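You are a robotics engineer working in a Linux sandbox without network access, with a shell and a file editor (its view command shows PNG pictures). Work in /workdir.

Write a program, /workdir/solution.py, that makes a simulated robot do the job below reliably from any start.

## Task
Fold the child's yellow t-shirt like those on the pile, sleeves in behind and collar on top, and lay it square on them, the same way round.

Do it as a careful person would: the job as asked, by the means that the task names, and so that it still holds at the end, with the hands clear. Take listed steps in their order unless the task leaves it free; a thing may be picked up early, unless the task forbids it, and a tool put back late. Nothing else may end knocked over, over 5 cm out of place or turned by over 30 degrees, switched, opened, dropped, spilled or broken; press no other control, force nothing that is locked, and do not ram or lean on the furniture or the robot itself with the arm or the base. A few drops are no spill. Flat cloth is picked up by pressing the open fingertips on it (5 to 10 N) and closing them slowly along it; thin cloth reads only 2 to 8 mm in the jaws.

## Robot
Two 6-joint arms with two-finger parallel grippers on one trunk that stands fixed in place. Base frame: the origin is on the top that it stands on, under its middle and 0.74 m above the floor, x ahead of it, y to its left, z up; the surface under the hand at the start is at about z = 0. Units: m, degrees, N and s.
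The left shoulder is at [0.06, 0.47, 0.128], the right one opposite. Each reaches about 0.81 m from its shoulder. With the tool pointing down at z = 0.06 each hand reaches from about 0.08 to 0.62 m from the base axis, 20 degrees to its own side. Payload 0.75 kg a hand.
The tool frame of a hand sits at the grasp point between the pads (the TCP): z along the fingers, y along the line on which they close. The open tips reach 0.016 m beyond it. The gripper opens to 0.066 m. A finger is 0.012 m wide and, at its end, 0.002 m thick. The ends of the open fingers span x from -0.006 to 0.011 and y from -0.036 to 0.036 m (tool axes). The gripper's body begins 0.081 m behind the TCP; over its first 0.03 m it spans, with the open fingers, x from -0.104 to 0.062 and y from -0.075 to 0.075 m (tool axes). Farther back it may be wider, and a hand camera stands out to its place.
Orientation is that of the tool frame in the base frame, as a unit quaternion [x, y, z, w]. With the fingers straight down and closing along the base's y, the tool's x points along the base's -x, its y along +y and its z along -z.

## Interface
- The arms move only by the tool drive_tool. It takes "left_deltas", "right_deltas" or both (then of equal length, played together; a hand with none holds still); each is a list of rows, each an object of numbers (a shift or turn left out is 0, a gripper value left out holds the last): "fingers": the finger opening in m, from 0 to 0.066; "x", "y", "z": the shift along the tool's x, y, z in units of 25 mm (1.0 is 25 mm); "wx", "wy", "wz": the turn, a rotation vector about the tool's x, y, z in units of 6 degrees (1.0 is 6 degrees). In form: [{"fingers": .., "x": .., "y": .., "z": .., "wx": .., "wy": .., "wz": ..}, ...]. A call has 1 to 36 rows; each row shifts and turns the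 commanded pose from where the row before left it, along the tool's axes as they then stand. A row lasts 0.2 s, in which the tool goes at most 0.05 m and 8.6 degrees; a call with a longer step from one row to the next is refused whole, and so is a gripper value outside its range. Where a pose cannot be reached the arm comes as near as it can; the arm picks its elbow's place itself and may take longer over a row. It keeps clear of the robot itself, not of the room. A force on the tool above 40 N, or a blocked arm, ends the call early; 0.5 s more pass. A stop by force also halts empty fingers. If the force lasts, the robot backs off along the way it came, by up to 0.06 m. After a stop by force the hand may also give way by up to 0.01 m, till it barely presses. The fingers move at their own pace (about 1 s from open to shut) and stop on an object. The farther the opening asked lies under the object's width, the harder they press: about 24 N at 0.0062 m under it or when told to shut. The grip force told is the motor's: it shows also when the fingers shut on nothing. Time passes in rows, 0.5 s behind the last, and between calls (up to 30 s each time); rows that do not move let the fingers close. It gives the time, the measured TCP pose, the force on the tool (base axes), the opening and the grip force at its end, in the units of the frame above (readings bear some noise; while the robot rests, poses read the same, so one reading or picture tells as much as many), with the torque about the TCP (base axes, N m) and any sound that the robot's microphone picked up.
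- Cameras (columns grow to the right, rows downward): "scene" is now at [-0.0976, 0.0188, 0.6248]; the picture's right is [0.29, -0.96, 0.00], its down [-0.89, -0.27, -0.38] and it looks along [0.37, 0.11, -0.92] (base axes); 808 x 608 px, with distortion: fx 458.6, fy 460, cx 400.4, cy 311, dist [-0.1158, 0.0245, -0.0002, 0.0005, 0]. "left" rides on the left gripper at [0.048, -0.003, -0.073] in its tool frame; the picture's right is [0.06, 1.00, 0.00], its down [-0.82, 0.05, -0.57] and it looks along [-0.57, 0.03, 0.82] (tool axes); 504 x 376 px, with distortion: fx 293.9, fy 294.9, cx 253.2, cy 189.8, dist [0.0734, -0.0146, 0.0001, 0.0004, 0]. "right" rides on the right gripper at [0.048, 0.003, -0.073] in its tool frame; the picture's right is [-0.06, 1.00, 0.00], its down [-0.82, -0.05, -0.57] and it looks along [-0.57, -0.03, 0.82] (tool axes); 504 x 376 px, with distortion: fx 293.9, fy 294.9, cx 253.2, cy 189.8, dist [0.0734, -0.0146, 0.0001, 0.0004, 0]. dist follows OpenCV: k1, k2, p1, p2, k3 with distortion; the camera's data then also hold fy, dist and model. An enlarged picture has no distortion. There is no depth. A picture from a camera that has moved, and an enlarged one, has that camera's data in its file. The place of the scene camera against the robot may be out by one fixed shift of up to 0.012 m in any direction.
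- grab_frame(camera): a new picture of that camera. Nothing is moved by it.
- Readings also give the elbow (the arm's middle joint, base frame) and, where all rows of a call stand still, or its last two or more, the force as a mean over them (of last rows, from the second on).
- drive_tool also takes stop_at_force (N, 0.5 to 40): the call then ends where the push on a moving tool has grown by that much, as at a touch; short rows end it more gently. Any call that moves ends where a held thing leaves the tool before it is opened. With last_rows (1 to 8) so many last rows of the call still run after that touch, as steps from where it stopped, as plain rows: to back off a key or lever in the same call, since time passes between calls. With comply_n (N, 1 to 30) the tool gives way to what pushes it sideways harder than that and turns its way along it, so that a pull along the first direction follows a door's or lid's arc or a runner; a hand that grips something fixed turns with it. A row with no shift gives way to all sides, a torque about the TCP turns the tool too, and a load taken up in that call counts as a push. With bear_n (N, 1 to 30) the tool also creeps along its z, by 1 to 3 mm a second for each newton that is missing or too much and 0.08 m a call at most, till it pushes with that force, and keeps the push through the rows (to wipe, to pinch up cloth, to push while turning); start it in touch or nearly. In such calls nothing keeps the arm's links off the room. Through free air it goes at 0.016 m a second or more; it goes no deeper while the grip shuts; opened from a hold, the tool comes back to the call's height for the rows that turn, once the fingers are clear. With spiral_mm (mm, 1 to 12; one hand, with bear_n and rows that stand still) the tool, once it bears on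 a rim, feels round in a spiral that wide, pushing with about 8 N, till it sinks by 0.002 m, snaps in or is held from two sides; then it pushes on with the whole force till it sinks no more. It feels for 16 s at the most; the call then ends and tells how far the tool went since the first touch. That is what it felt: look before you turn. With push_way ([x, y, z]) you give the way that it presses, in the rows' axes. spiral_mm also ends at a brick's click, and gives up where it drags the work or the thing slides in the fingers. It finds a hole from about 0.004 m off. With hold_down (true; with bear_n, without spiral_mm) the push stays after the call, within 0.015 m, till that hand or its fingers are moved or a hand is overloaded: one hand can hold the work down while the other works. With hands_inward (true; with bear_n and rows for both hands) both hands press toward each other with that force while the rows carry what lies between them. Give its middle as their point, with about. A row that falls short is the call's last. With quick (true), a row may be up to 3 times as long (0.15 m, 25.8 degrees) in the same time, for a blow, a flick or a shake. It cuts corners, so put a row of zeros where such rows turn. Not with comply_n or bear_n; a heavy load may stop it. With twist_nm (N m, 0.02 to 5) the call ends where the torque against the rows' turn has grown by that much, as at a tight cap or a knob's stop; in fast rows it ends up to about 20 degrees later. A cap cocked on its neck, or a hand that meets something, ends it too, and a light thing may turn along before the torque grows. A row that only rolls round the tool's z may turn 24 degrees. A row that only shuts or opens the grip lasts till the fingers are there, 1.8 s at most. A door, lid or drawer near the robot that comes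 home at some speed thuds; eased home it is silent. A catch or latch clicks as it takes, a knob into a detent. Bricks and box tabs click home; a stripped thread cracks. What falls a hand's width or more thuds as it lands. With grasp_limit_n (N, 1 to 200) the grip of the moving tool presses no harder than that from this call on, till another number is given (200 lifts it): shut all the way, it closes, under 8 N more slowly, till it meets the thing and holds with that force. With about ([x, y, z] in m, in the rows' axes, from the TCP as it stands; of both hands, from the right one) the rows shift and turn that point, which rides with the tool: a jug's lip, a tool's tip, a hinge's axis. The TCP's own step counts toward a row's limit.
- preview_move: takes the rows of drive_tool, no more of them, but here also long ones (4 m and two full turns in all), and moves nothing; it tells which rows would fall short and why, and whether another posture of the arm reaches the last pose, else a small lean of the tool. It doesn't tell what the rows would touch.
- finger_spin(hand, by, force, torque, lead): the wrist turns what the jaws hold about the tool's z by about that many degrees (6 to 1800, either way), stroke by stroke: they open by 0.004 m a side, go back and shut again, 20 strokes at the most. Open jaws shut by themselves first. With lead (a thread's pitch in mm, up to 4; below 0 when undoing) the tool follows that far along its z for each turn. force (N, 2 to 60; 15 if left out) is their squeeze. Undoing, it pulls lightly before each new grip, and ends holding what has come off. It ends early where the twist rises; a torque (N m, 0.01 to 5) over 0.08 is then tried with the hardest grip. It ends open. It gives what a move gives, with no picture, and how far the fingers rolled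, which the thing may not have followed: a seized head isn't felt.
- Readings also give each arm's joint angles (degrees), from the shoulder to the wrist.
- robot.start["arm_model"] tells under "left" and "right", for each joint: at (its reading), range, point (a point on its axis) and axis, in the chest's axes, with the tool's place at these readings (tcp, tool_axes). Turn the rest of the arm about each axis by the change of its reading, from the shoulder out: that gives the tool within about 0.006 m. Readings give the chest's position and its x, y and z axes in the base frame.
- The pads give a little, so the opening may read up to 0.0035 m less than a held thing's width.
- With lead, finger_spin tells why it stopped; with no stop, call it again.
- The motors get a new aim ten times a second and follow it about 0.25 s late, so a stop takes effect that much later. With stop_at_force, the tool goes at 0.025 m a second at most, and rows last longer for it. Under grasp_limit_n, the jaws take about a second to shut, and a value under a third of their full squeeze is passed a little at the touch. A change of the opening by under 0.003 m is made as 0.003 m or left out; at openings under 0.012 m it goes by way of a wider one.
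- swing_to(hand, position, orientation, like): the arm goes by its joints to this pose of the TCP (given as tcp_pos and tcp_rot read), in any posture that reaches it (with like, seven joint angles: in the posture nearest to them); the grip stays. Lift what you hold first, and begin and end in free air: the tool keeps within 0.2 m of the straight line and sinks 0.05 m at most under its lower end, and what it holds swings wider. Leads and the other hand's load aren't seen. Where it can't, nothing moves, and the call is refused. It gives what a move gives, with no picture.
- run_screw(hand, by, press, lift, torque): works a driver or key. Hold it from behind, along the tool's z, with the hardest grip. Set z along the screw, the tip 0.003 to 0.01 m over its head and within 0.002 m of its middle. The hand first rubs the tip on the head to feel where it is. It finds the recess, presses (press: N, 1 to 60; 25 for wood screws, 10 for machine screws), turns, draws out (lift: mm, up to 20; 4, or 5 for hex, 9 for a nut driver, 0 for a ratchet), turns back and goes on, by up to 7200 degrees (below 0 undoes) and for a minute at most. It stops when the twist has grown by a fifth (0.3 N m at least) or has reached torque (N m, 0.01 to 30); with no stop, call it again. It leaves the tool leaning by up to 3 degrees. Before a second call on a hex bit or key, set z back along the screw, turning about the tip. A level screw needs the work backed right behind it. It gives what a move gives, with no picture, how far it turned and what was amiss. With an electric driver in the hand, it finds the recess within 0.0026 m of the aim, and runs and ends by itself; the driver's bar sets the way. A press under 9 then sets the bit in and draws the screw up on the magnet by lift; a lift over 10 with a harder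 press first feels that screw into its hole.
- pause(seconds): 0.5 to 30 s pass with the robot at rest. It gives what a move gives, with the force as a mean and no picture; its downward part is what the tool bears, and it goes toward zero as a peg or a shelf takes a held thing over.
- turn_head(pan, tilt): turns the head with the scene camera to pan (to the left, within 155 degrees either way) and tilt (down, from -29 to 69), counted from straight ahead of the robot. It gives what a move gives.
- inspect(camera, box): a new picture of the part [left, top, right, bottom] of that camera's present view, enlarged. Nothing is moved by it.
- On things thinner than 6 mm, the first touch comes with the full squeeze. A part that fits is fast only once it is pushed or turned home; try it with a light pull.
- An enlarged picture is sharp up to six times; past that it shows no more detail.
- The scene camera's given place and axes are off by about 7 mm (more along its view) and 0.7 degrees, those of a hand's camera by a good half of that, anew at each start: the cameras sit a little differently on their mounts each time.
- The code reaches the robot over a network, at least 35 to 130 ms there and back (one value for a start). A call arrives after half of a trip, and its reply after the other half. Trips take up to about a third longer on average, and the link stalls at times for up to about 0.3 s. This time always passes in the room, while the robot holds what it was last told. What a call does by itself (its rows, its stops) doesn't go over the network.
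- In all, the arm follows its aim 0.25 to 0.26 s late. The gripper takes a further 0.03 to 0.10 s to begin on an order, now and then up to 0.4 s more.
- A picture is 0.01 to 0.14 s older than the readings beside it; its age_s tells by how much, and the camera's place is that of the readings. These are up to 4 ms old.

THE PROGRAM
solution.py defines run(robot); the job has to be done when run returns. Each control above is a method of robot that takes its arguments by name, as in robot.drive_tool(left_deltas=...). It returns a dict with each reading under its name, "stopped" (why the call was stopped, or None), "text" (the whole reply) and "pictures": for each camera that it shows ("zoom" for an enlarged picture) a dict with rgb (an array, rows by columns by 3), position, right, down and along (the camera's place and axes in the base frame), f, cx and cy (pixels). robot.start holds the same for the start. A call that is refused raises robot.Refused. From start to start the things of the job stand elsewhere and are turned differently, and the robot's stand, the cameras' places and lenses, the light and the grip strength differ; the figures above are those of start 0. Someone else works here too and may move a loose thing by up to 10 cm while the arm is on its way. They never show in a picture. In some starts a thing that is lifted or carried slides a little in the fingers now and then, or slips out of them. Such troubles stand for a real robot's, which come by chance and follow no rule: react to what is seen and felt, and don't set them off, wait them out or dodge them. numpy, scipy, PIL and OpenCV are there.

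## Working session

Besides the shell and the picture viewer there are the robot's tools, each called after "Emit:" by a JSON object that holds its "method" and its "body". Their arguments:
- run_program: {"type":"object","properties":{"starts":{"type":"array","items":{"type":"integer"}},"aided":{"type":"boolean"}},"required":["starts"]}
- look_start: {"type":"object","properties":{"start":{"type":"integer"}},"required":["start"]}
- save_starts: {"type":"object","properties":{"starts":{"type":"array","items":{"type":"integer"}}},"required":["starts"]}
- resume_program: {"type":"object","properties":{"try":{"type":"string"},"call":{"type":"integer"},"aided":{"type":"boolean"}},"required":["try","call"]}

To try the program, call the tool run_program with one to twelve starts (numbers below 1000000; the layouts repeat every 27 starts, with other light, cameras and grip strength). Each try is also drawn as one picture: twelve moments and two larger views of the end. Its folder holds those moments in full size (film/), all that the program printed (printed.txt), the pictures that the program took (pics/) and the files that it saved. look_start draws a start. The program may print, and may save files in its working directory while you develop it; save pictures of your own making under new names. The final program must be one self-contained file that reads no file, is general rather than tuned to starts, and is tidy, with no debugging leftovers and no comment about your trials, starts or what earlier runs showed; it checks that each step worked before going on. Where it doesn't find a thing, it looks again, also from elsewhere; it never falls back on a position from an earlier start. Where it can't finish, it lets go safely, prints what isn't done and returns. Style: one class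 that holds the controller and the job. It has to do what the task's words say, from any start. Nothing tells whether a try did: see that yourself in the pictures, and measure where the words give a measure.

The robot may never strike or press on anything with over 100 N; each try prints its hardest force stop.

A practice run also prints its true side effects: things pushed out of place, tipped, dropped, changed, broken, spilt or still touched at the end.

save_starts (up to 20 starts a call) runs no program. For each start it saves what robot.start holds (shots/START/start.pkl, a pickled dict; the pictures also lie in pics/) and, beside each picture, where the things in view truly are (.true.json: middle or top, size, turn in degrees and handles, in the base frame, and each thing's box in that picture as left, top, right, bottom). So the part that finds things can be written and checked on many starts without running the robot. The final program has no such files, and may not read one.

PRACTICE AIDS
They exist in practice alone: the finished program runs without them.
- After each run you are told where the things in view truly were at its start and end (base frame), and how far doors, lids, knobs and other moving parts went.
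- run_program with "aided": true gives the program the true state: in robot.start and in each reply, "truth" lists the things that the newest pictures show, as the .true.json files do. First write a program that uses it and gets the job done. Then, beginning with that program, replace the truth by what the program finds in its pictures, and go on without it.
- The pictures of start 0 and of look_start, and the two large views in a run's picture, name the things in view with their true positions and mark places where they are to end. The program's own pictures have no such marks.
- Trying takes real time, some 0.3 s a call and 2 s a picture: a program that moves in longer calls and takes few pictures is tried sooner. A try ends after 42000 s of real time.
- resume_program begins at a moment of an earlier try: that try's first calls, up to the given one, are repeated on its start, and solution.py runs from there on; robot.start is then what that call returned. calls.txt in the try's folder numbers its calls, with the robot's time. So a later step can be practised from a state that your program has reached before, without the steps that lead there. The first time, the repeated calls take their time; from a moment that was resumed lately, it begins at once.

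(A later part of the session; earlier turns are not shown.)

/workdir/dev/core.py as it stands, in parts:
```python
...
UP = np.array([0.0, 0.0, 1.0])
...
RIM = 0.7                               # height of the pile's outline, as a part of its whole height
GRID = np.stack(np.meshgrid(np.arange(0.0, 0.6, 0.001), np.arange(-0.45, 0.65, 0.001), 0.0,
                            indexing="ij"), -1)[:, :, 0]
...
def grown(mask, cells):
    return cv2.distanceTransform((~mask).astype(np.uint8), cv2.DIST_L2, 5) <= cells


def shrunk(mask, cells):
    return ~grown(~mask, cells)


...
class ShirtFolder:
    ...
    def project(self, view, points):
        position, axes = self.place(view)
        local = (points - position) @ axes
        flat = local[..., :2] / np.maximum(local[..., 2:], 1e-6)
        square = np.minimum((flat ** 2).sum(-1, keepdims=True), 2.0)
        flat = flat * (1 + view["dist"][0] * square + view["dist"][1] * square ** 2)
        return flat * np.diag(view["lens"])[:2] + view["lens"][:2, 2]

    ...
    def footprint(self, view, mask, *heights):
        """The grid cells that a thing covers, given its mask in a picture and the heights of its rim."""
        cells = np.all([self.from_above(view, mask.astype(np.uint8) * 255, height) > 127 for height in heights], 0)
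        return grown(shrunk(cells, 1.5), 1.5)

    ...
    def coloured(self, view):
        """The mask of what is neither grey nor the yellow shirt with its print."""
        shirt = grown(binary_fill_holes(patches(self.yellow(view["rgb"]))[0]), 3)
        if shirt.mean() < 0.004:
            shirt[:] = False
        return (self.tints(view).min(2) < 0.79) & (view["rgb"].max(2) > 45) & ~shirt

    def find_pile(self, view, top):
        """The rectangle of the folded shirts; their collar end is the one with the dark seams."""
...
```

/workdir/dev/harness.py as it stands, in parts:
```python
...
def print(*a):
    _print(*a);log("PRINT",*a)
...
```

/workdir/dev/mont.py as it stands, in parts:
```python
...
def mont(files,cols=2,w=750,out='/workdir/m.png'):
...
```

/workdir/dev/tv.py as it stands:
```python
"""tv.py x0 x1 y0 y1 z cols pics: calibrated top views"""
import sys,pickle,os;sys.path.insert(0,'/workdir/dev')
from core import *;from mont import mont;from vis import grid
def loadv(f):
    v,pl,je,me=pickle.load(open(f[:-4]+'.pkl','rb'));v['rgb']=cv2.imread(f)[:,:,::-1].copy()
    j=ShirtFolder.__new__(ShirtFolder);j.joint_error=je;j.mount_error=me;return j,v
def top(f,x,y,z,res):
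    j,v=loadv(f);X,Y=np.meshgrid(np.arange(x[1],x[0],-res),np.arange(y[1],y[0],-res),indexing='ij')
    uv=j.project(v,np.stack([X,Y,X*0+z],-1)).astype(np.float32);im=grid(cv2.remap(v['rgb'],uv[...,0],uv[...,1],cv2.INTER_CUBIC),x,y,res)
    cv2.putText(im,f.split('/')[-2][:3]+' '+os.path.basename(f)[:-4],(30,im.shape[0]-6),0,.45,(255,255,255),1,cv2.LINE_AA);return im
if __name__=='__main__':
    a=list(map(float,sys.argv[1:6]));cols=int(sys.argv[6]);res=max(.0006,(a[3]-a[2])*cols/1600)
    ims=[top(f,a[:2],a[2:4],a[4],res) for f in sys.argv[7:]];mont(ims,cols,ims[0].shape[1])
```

Emit:
{"method": "run_program", "body": {"starts": [0,1,2,3,4,5,6,7,8,9,10,11], "aided": true}}

```text
start 0: the program ran to its end; ended at 190 s after 137 calls; force stops 0; side effects: none; picture: runs/016_start0/film.png
truly, at the start (base frame, m): yellow t-shirt middle [0.241, 0.02, 0.002], its own corners (two of the hem, then the upper outer ends) [[0.424, 0.155, 0.002], [0.423, -0.114, 0.005], [0.154, -0.189, 0.003], [0.154, 0.229, 0.003]], the middle of its top edge [0.081, 0.02, 0.002], 100% lying open; folded pink t-shirt middle [0.295, 0.366, 0.03], turned 113.0 degrees; folded teal t-shirt middle [0.295, 0.369, 0.01], turned 110.0 degrees
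truly, at the end (base frame, m): yellow t-shirt middle [0.3, 0.384, 0.055], its own corners (two of the hem, then the upper outer ends) [[0.25, 0.295, 0.042], [0.216, 0.381, 0.053], [0.304, 0.332, 0.064], [0.274, 0.417, 0.06]], the middle of its top edge [0.218, 0.355, 0.043], 27% lying open; folded pink t-shirt middle [0.295, 0.366, 0.03], turned 113.0 degrees; folded teal t-shirt middle [0.295, 0.369, 0.01], turned 110.0 degrees
The shirt lies folded on the pile.

start 1: the program ran to its end; ended at 179 s after 132 calls; force stops 0; side effects: none; picture: runs/016_start1/film.png
truly, at the start (base frame, m): yellow t-shirt middle [0.241, 0.02, 0.002], its own corners (two of the hem, then the upper outer ends) [[0.424, 0.155, 0.002], [0.423, -0.114, 0.005], [0.154, -0.189, 0.003], [0.154, 0.229, 0.003]], the middle of its top edge [0.081, 0.02, 0.002], 100% lying open; folded pink t-shirt middle [0.255, 0.354, 0.03], turned 64.0 degrees; folded teal t-shirt middle [0.262, 0.362, 0.01], turned 62.0 degrees
truly, at the end (base frame, m): yellow t-shirt middle [0.274, 0.359, 0.058], its own corners (two of the hem, then the upper outer ends) [[0.193, 0.363, 0.043], [0.212, 0.399, 0.051], [0.237, 0.295, 0.043], [0.299, 0.404, 0.061]], the middle of its top edge [0.197, 0.406, 0.054], 24% lying open; folded pink t-shirt middle [0.255, 0.354, 0.03], turned 64.0 degrees; folded teal t-shirt middle [0.262, 0.362, 0.01], turned 62.0 degrees
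The shirt lies folded on the pile.

start 2: the program ran to its end; ended at 187 s after 135 calls; force stops 0; side effects: none; picture: runs/016_start2/film.png
truly, at the start (base frame, m): yellow t-shirt middle [0.241, 0.02, 0.002], its own corners (two of the hem, then the upper outer ends) [[0.423, 0.155, 0.002], [0.424, -0.114, 0.005], [0.154, -0.189, 0.003], [0.153, 0.229, 0.003]], the middle of its top edge [0.081, 0.02, 0.002], 100% lying open; folded pink t-shirt middle [0.312, 0.305, 0.03], turned 93.0 degrees; folded teal t-shirt middle [0.313, 0.313, 0.01], turned 91.0 degrees
truly, at the end (base frame, m): yellow t-shirt middle [0.328, 0.313, 0.055], its own corners (two of the hem, then the upper outer ends) [[0.23, 0.276, 0.043], [0.25, 0.372, 0.054], [0.323, 0.273, 0.064], [0.316, 0.351, 0.051]], the middle of its top edge [0.24, 0.302, 0.049], 28% lying open; folded pink t-shirt middle [0.312, 0.305, 0.03], turned 93.0 degrees; folded teal t-shirt middle [0.313, 0.313, 0.01], turned 91.0 degrees
The shirt lies folded on the pile.

start 3: the program ran to its end; ended at 192 s after 136 calls; force stops 0; side effects: none; picture: runs/016_start3/film.png
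truly, at the start (base frame, m): yellow t-shirt middle [0.241, 0.02, 0.002], its own corners (two of the hem, then the upper outer ends) [[0.424, 0.155, 0.002], [0.423, -0.114, 0.005], [0.154, -0.189, 0.003], [0.154, 0.229, 0.003]], the middle of its top edge [0.081, 0.02, 0.002], 100% lying open; folded pink t-shirt middle [0.28, 0.391, 0.03], turned 115.0 degrees; folded teal t-shirt middle [0.279, 0.394, 0.01], turned 112.0 degrees
truly, at the end (base frame, m): yellow t-shirt middle [0.288, 0.394, 0.056], its own corners (two of the hem, then the upper outer ends) [[0.214, 0.326, 0.051], [0.204, 0.409, 0.049], [0.313, 0.35, 0.062], [0.256, 0.429, 0.055]], the middle of its top edge [0.21, 0.348, 0.058], 26% lying open; folded pink t-shirt middle [0.28, 0.391, 0.03], turned 115.0 degrees; folded teal t-shirt middle [0.279, 0.394, 0.01], turned 112.0 degrees
The shirt lies folded on the pile.

start 4: the program ran to its end; ended at 223 s after 145 calls; force stops 0; side effects: none; picture: runs/016_start4/film.png
truly, at the start (base frame, m): yellow t-shirt middle [0.241, 0.02, 0.002], its own corners (two of the hem, then the upper outer ends) [[0.423, 0.155, 0.002], [0.424, -0.114, 0.005], [0.154, -0.189, 0.003], [0.153, 0.229, 0.003]], the middle of its top edge [0.081, 0.02, 0.002], 100% lying open; folded pink t-shirt middle [0.275, 0.416, 0.03], turned 65.0 degrees; folded teal t-shirt middle [0.282, 0.425, 0.01], turned 62.0 degrees
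truly, at the end (base frame, m): yellow t-shirt middle [0.266, 0.027, 0.022], its own corners (two of the hem, then the upper outer ends) [[0.144, 0.037, 0.002], [0.207, -0.027, 0.002], [0.283, 0.072, 0.013], [0.302, -0.014, 0.005]], the middle of its top edge [0.248, 0.034, 0.001], 25% lying open; folded pink t-shirt middle [0.275, 0.416, 0.03], turned 65.0 degrees; folded teal t-shirt middle [0.282, 0.425, 0.01], turned 62.0 degrees
Stopped: the place is out of the arm's reach. Not done: laying it square on the pile.

start 5: the program ran to its end; ended at 190 s after 133 calls; force stops 0; side effects: none; picture: runs/016_start5/film.png
truly, at the start (base frame, m): yellow t-shirt middle [0.241, 0.02, 0.002], its own corners (two of the hem, then the upper outer ends) [[0.424, 0.155, 0.002], [0.423, -0.114, 0.005], [0.154, -0.189, 0.003], [0.154, 0.229, 0.003]], the middle of its top edge [0.081, 0.02, 0.002], 100% lying open; folded pink t-shirt middle [0.247, 0.363, 0.03], turned 126.0 degrees; folded teal t-shirt middle [0.246, 0.374, 0.01], turned 123.0 degrees
truly, at the end (base frame, m): yellow t-shirt middle [0.247, 0.365, 0.056], its own corners (two of the hem, then the upper outer ends) [[0.187, 0.314, 0.042], [0.16, 0.357, 0.047], [0.266, 0.332, 0.057], [0.217, 0.392, 0.053]], the middle of its top edge [0.185, 0.306, 0.057], 26% lying open; folded pink t-shirt middle [0.247, 0.363, 0.03], turned 126.0 degrees; folded teal t-shirt middle [0.246, 0.374, 0.01], turned 123.0 degrees
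The shirt lies folded on the pile.

start 6: the program ran to its end; ended at 205 s after 137 calls; force stops 0; side effects: none; picture: runs/016_start6/film.png
truly, at the start (base frame, m): yellow t-shirt middle [0.241, 0.02, 0.002], its own corners (two of the hem, then the upper outer ends) [[0.423, 0.155, 0.002], [0.424, -0.114, 0.005], [0.154, -0.189, 0.003], [0.153, 0.229, 0.003]], the middle of its top edge [0.081, 0.02, 0.002], 100% lying open; folded pink t-shirt middle [0.298, 0.396, 0.03], turned 106.0 degrees; folded teal t-shirt middle [0.298, 0.399, 0.01], turned 103.0 degrees
truly, at the end (base frame, m): yellow t-shirt middle [0.313, 0.404, 0.055], its own corners (two of the hem, then the upper outer ends) [[0.227, 0.352, 0.042], [0.236, 0.431, 0.053], [0.333, 0.352, 0.056], [0.292, 0.44, 0.057]], the middle of its top edge [0.228, 0.37, 0.057], 27% lying open; folded pink t-shirt middle [0.298, 0.396, 0.03], turned 106.0 degrees; folded teal t-shirt middle [0.298, 0.399, 0.01], turned 103.0 degrees
The shirt lies folded on the pile.

start 7: the program ran to its end; ended at 199 s after 134 calls; force stops 0; side effects: none; picture: runs/016_start7/film.png
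truly, at the start (base frame, m): yellow t-shirt middle [0.241, 0.02, 0.002], its own corners (two of the hem, then the upper outer ends) [[0.423, 0.155, 0.002], [0.424, -0.114, 0.005], [0.154, -0.189, 0.003], [0.153, 0.229, 0.003]], the middle of its top edge [0.081, 0.02, 0.002], 100% lying open; folded pink t-shirt middle [0.306, 0.344, 0.03], turned 112.0 degrees; folded teal t-shirt middle [0.306, 0.347, 0.01], turned 109.0 degrees
truly, at the end (base frame, m): yellow t-shirt middle [0.319, 0.356, 0.055], its own corners (two of the hem, then the upper outer ends) [[0.235, 0.285, 0.042], [0.211, 0.385, 0.053], [0.332, 0.316, 0.066], [0.298, 0.391, 0.052]], the middle of its top edge [0.241, 0.316, 0.056], 28% lying open; folded pink t-shirt middle [0.306, 0.344, 0.03], turned 112.0 degrees; folded teal t-shirt middle [0.306, 0.347, 0.01], turned 109.0 degrees
The shirt lies folded on the pile.

start 8: the program ran to its end; ended at 191 s after 137 calls; force stops 0; side effects: child tee is still touched; picture: runs/016_start8/film.png
truly, at the start (base frame, m): yellow t-shirt middle [0.241, 0.02, 0.002], its own corners (two of the hem, then the upper outer ends) [[0.424, 0.155, 0.002], [0.423, -0.114, 0.005], [0.154, -0.189, 0.003], [0.154, 0.229, 0.003]], the middle of its top edge [0.081, 0.02, 0.002], 100% lying open; folded pink t-shirt middle [0.237, 0.358, 0.03], turned 66.0 degrees; folded teal t-shirt middle [0.244, 0.368, 0.01], turned 64.0 degrees
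truly, at the end (base frame, m): yellow t-shirt middle [0.245, 0.359, 0.057], its own corners (two of the hem, then the upper outer ends) [[0.141, 0.361, 0.048], [0.189, 0.44, 0.045], [0.232, 0.303, 0.059], [0.257, 0.401, 0.062]], the middle of its top edge [0.159, 0.383, 0.06], 26% lying open; folded pink t-shirt middle [0.237, 0.358, 0.03], turned 66.0 degrees; folded teal t-shirt middle [0.244, 0.368, 0.01], turned 64.0 degrees
The shirt lies folded on the pile.

start 9: the program ran to its end; ended at 180 s after 134 calls; force stops 0; side effects: none; picture: runs/016_start9/film.png
truly, at the start (base frame, m): yellow t-shirt middle [0.241, 0.02, 0.002], its own corners (two of the hem, then the upper outer ends) [[0.424, 0.155, 0.002], [0.423, -0.114, 0.005], [0.154, -0.189, 0.003], [0.154, 0.229, 0.003]], the middle of its top edge [0.081, 0.02, 0.002], 100% lying open; folded pink t-shirt middle [0.264, 0.353, 0.03], turned 60.0 degrees; folded teal t-shirt middle [0.272, 0.359, 0.01], turned 58.0 degrees
truly, at the end (base frame, m): yellow t-shirt middle [0.276, 0.353, 0.056], its own corners (two of the hem, then the upper outer ends) [[0.189, 0.355, 0.046], [0.225, 0.44, 0.045], [0.261, 0.316, 0.062], [0.287, 0.391, 0.065]], the middle of its top edge [0.2, 0.397, 0.042], 28% lying open; folded pink t-shirt middle [0.264, 0.353, 0.03], turned 60.0 degrees; folded teal t-shirt middle [0.272, 0.359, 0.01], turned 58.0 degrees
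The shirt lies folded on the pile.

start 10: the program ran to its end; ended at 191 s after 132 calls; force stops 0; side effects: none; picture: runs/016_start10/film.png
truly, at the start (base frame, m): yellow t-shirt middle [0.241, 0.02, 0.002], its own corners (two of the hem, then the upper outer ends) [[0.424, 0.155, 0.002], [0.423, -0.114, 0.005], [0.154, -0.189, 0.003], [0.154, 0.229, 0.003]], the middle of its top edge [0.081, 0.02, 0.002], 100% lying open; folded pink t-shirt middle [0.279, 0.386, 0.03], turned 71.0 degrees; folded teal t-shirt middle [0.285, 0.399, 0.01], turned 68.0 degrees
truly, at the end (base frame, m): yellow t-shirt middle [0.292, 0.383, 0.054], its own corners (two of the hem, then the upper outer ends) [[0.201, 0.372, 0.054], [0.237, 0.465, 0.045], [0.28, 0.35, 0.064], [0.304, 0.437, 0.054]], the middle of its top edge [0.205, 0.393, 0.062], 28% lying open; folded pink t-shirt middle [0.279, 0.386, 0.03], turned 71.0 degrees; folded teal t-shirt middle [0.285, 0.399, 0.01], turned 68.0 degrees
The shirt lies folded on the pile.

start 11: the program ran to its end; ended at 183 s after 134 calls; force stops 0; side effects: none; picture: runs/016_start11/film.png
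truly, at the start (base frame, m): yellow t-shirt middle [0.241, 0.02, 0.002], its own corners (two of the hem, then the upper outer ends) [[0.423, 0.155, 0.002], [0.424, -0.114, 0.005], [0.154, -0.189, 0.003], [0.153, 0.229, 0.003]], the middle of its top edge [0.081, 0.02, 0.002], 100% lying open; folded pink t-shirt middle [0.259, 0.346, 0.03], turned 111.0 degrees; folded teal t-shirt middle [0.259, 0.35, 0.01], turned 108.0 degrees
truly, at the end (base frame, m): yellow t-shirt middle [0.27, 0.348, 0.056], its own corners (two of the hem, then the upper outer ends) [[0.213, 0.294, 0.044], [0.175, 0.363, 0.049], [0.284, 0.299, 0.059], [0.242, 0.381, 0.059]], the middle of its top edge [0.194, 0.31, 0.046], 27% lying open; folded pink t-shirt middle [0.259, 0.346, 0.03], turned 111.0 degrees; folded teal t-shirt middle [0.259, 0.35, 0.01], turned 108.0 degrees
The shirt lies folded on the pile.
```

```bash
cd /workdir/dev; python3 rep.py 016 sum | cut -c1-330; for w in end strip pack over; do python3 rep.py 016 $w; done; grep -h ">>" ../runs/016_start*/log.txt | sed 's/row [0-9]*/row N/g; s/; short.*//' | sort | uniq -c
```

```text
0 {} | grips 3.5 3.4 8.4 4.3 5.0 | top [25, 49, 49, 77] | [(350, 154, '1.4'), (180, 152, '2.6')] | short 0 [] []
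     centre [12, 15] corners [[-74, 85], [-69, -58], [86, -54], [81, 89]] neck [-75, 20] 0.27
1 {'T1': 30, 'OFF': 0} | grips 1.3 3.8 5.1 4.2 6.7 | top [28, 40, 40, 85] | [(352, 151, '1.7'), (182, 152, '5.3')] | short 0 [] []
     centre [15, 13] corners [[-64, -50], [83, -51], [71, 91], [-97, 47]] neck [-75, 21] 0.24
2 {'SCOOP_OPEN': 0.06} | grips 3.2 3.4 4.8 4.6 5.9 | top [24, 35, 35, 77] | [(349, 161, '0.4'), (174, 162, '-0.2')] | short 3 [] []
     centre [16, 7] corners [[-58, 85], [-68, -66], [71, -70], [86, 82]] neck [-72, 1] 0.28
3 {'WIDER': -0.002} | grips 3.2 2.6 3.8 4.8 6.4 | top [23, 40, 40, 81] | [(348, 152, '0.7'), (179, 151, '2.2')] | short 0 [] []
     centre [9, -1] corners [[-83, 52], [-68, -75], [74, -64], [76, 75]] neck [-82, -9] 0.26
4 {'SCOOP_TILT': 40, 'SCOOP_OPEN': 0.055} | grips 3.4 3.4 7.7 4.0 6.5 | top [22, 33, 33, 70] | [(351, 157, '2.3'), (187, 165, '5.0')] | short 5 ["RuntimeError: the pile keeps moving ['attempt', 'stack', 'stack', 'lay_packet', 'bring_over_pile']", "RuntimeError: the place is out of the arm's reach ['attempt', 'stack', 'stack', 't
5 {'STROKE': 0.019} | grips 3.4 3.4 3.8 5.2 5.8 | top [24, 33, 33, 78] | [(351, 160, '1.2'), (184, 172, '4.2')] | short 0 [] []
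     centre [1, 2] corners [[-90, 55], [-78, -68], [75, -64], [56, 73]] neck [-84, -10] 0.26
6 {} | grips 4.0 3.5 5.5 7.0 6.6 | top [23, 41, 41, 76] | [(349, 160, '1.1'), (176, 163, '-0.3')] | short 0 [] []
     centre [17, 4] corners [[-79, 54], [-61, -73], [83, -65], [79, 78]] neck [-74, -6] 0.27
7 {'T1': 55, 'OFF': 25, 'END_Z': 0.012} | grips 2.7 3.5 5.1 4.3 6.2 | top [23, 32, 32, 78] | [(350, 161, '0.4'), (177, 160, '2.8')] | short 2 [] []
     centre [17, 6] corners [[-74, 79], [-61, -68], [73, -66], [83, 81]] neck [-71, -2] 0.28
8 {'SCOOP_OPEN': 0.066} | grips 3.7 2.7 5.8 3.5 6.6 | top [24, 35, 35, 91] | [(351, 156, '1.7'), (179, 162, '7.3')] | short 0 [] []
     centre [7, 4] corners [[-67, -76], [73, -59], [65, 84], [-80, 66]] neck [-81, -9] 0.26
9 {'T1': 40, 'OFF': 15, 'WIDER': 0.005} | grips 2.6 3.6 6.0 5.8 6.8 | top [25, 36, 36, 78] | [(349, 164, '1.6'), (177, 162, '1.9')] | short 0 [] []
     centre [10, 6] corners [[-77, -58], [72, -71], [79, 86], [-77, 68]] neck [-77, 6] 0.28
10 {'SCOOP_OPEN': 0.04} | grips 3.6 4.0 6.1 3.2 7.9 | top [23, 31, 31, 79] | [(351, 159, '1.3'), (179, 165, '4.3')] | short 0 [] []
     centre [13, 1] corners [[-81, -52], [85, -68], [75, 85], [-56, 75]] neck [-72, -17] 0.28
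11 {'HEM_SHORT': 0.066} | grips 2.6 3.4 7.2 4.3 8.2 | top [25, 40, 40, 78] | [(346, 155, '-0.5'), (179, 154, '1.8')] | short 0 [] []
     centre [11, -2] corners [[-80, 57], [-65, -80], [78, -67], [75, 72]] neck [-74, -10] 0.27
     10    >> left hand out of reach, approached as far as the arm can: row N (row N: joint 5 at its end (1 is at the shoulder)
```

View /workdir/m_over.png

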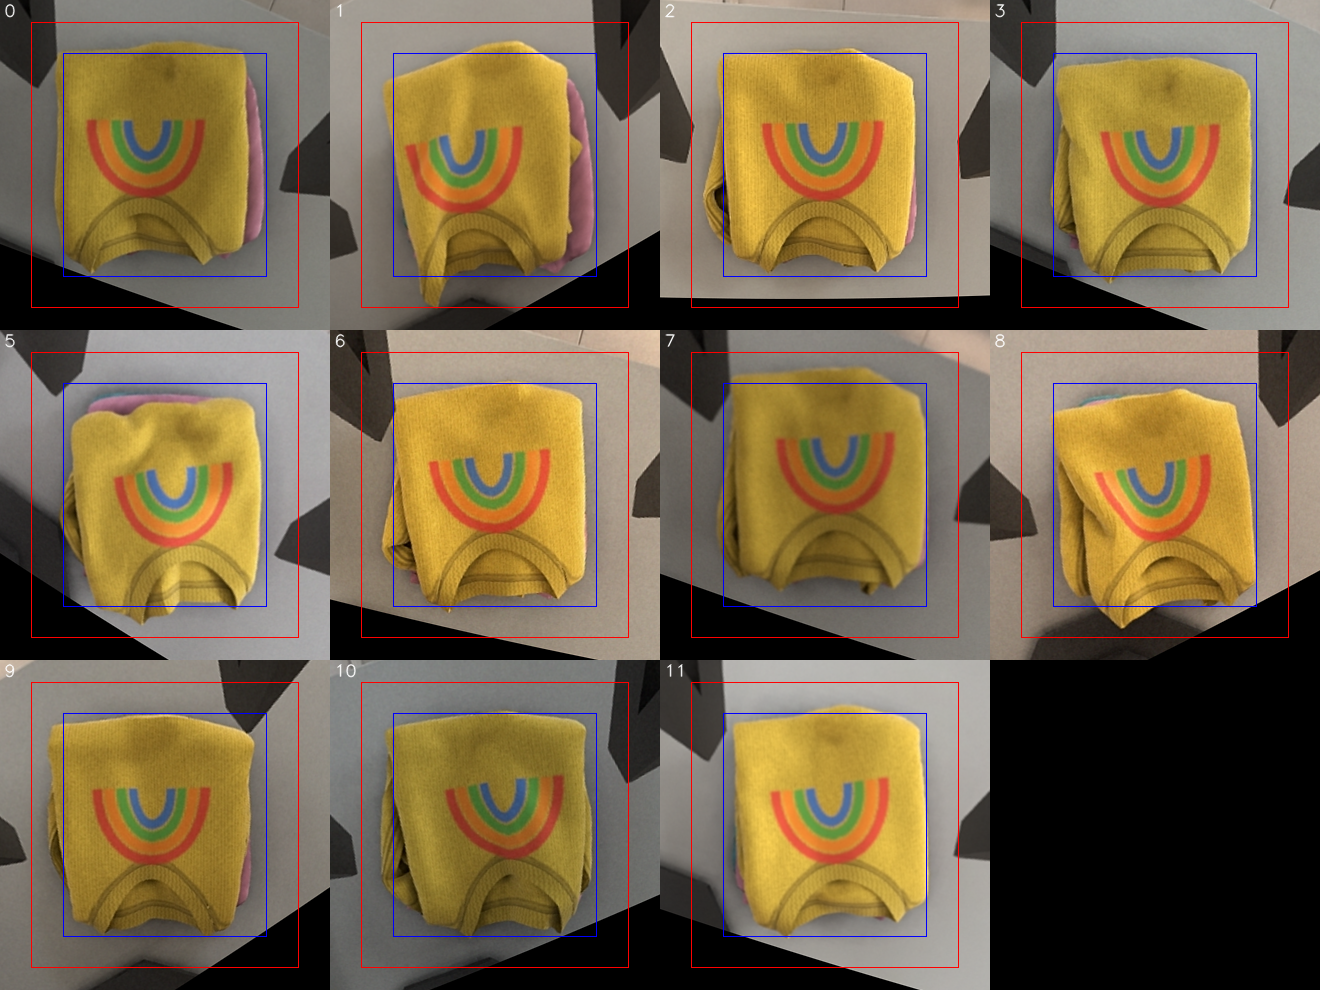

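View /workdir/m_strip.png

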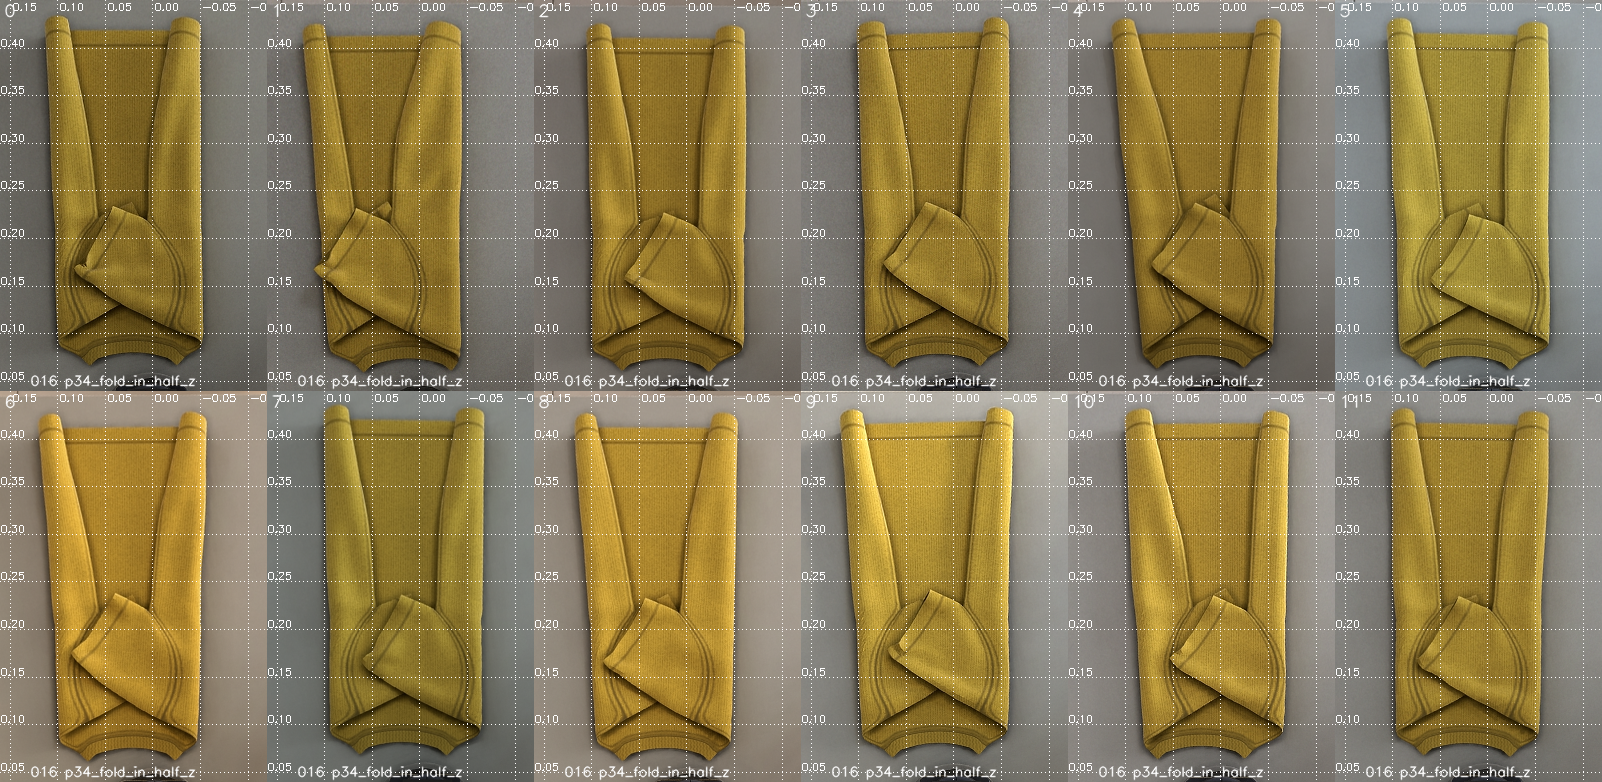

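```bash
cd /workdir/dev; for s in 2 4 7; do grep -A1 ">>" ../runs/016_start$s/log.txt | grep "^#" | cut -c1-90 | head -5; done; grep "PILE" ../runs/016_start4/log.txt | cut -c1-140; python3 - <<'EOF'
from tv import *
import glob
d='../runs/016_start4/';F=sorted(glob.glob(d+'p*bring_over_pile_*.png'));print(F[:3])
j,v=loadv(F[1]);p=j.find_pile(v,.036);j,v=loadv(F[2]);m=j.coloured(v);im=v['rgb'][:,:,::-1].copy();im[m&~shrunk(m,1)]=(0,255,0)
seen=j.footprint(v,m,RIM*.036);x=shrunk(seen, 3) & grown(p["mask"], 100) & ~grown(p["mask"], 8);print(x.sum(),GRID[x].mean(0))
for q in j.project(v,GRID[x]+.025*UP).astype(int): im[q[1],q[0]]=(0,0,255)
mont([im[100:500,0:530],cv2.imread(glob.glob('../runs/016_start8/p*evaluate_s.png')[0])[100:500,0:530],cv2.imread(sorted(glob.glob('../runs/016_start8/p*evaluate_l.png'))[1])],3,540,'/workdir/c.png')
EOF
```

```text
#140 touch_dow l t219 r2816 [326  57 130] e [0 0 0] F [-10.0, 11.1, -2.1] op 54.9 
#141 touch_dow l t220 r2817 [326  57 131] e [0 0 0] F [-8.1, 9.7, -1.6] op 54.9 
#142 touch_dow l t220 r2817 [326  56 129] e [0 0 0] F [-10.0, 11.5, -2.4] op 54.9 
#144 back_out l t222 r2818 [326  55 129] e [0 0 0] F [2.7, -0.8, 0.2] op 30.1 
#145 back_out l t223 r2818 [324  58 135] e [0 0 0] F [-2.9, 4.5, -3.0] op 30.1 
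PILE length=0.1731 width=0.1569 jut=0.0063 collar=[213 471   0] end=[368 394   0] top=0.0300 ang=-26.6 [291 432   0]
PILE length=0.1717 width=0.1551 jut=0.0055 collar=[203 465   0] end=[357 388   0] top=0.0300 ang=-26.6 [280 427   0]
PILE length=0.1718 width=0.1590 jut=0.0023 collar=[201 462   0] end=[355 386   0] top=0.0320 ang=-26.1 [278 424   0]
PILE length=0.1716 width=0.1544 jut=0.0048 collar=[201 463   0] end=[356 390   0] top=0.0320 ang=-25.2 [279 426   0]
PILE length=0.1719 width=0.1590 jut=0.0022 collar=[201 462   0] end=[355 386   0] top=0.0320 ang=-26.1 [278 424   0]
PILE length=0.1727 width=0.1541 jut=0.0039 collar=[200 461   0] end=[357 391   0] top=0.0320 ang=-24.1 [278 426   0]
PILE length=0.1715 width=0.1591 jut=0.0025 collar=[201 461   0] end=[355 386   0] top=0.0320 ang=-25.9 [278 424   0]
PILE length=0.1713 width=0.1545 jut=0.0050 collar=[202 463   0] end=[356 389   0] top=0.0320 ang=-25.6 [279 426   0]
PILE length=0.1717 width=0.1592 jut=0.0024 collar=[201 461   0] end=[355 386   0] top=0.0320 ang=-25.9 [278 424   0]
['../runs/016_start4/p41_bring_over_pile_s.png', '../runs/016_start4/p42_bring_over_pile_z.png', '../runs/016_start4/p43_bring_over_pile_s.png']
466 [0.22073605 0.59363305 0.        ]
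```

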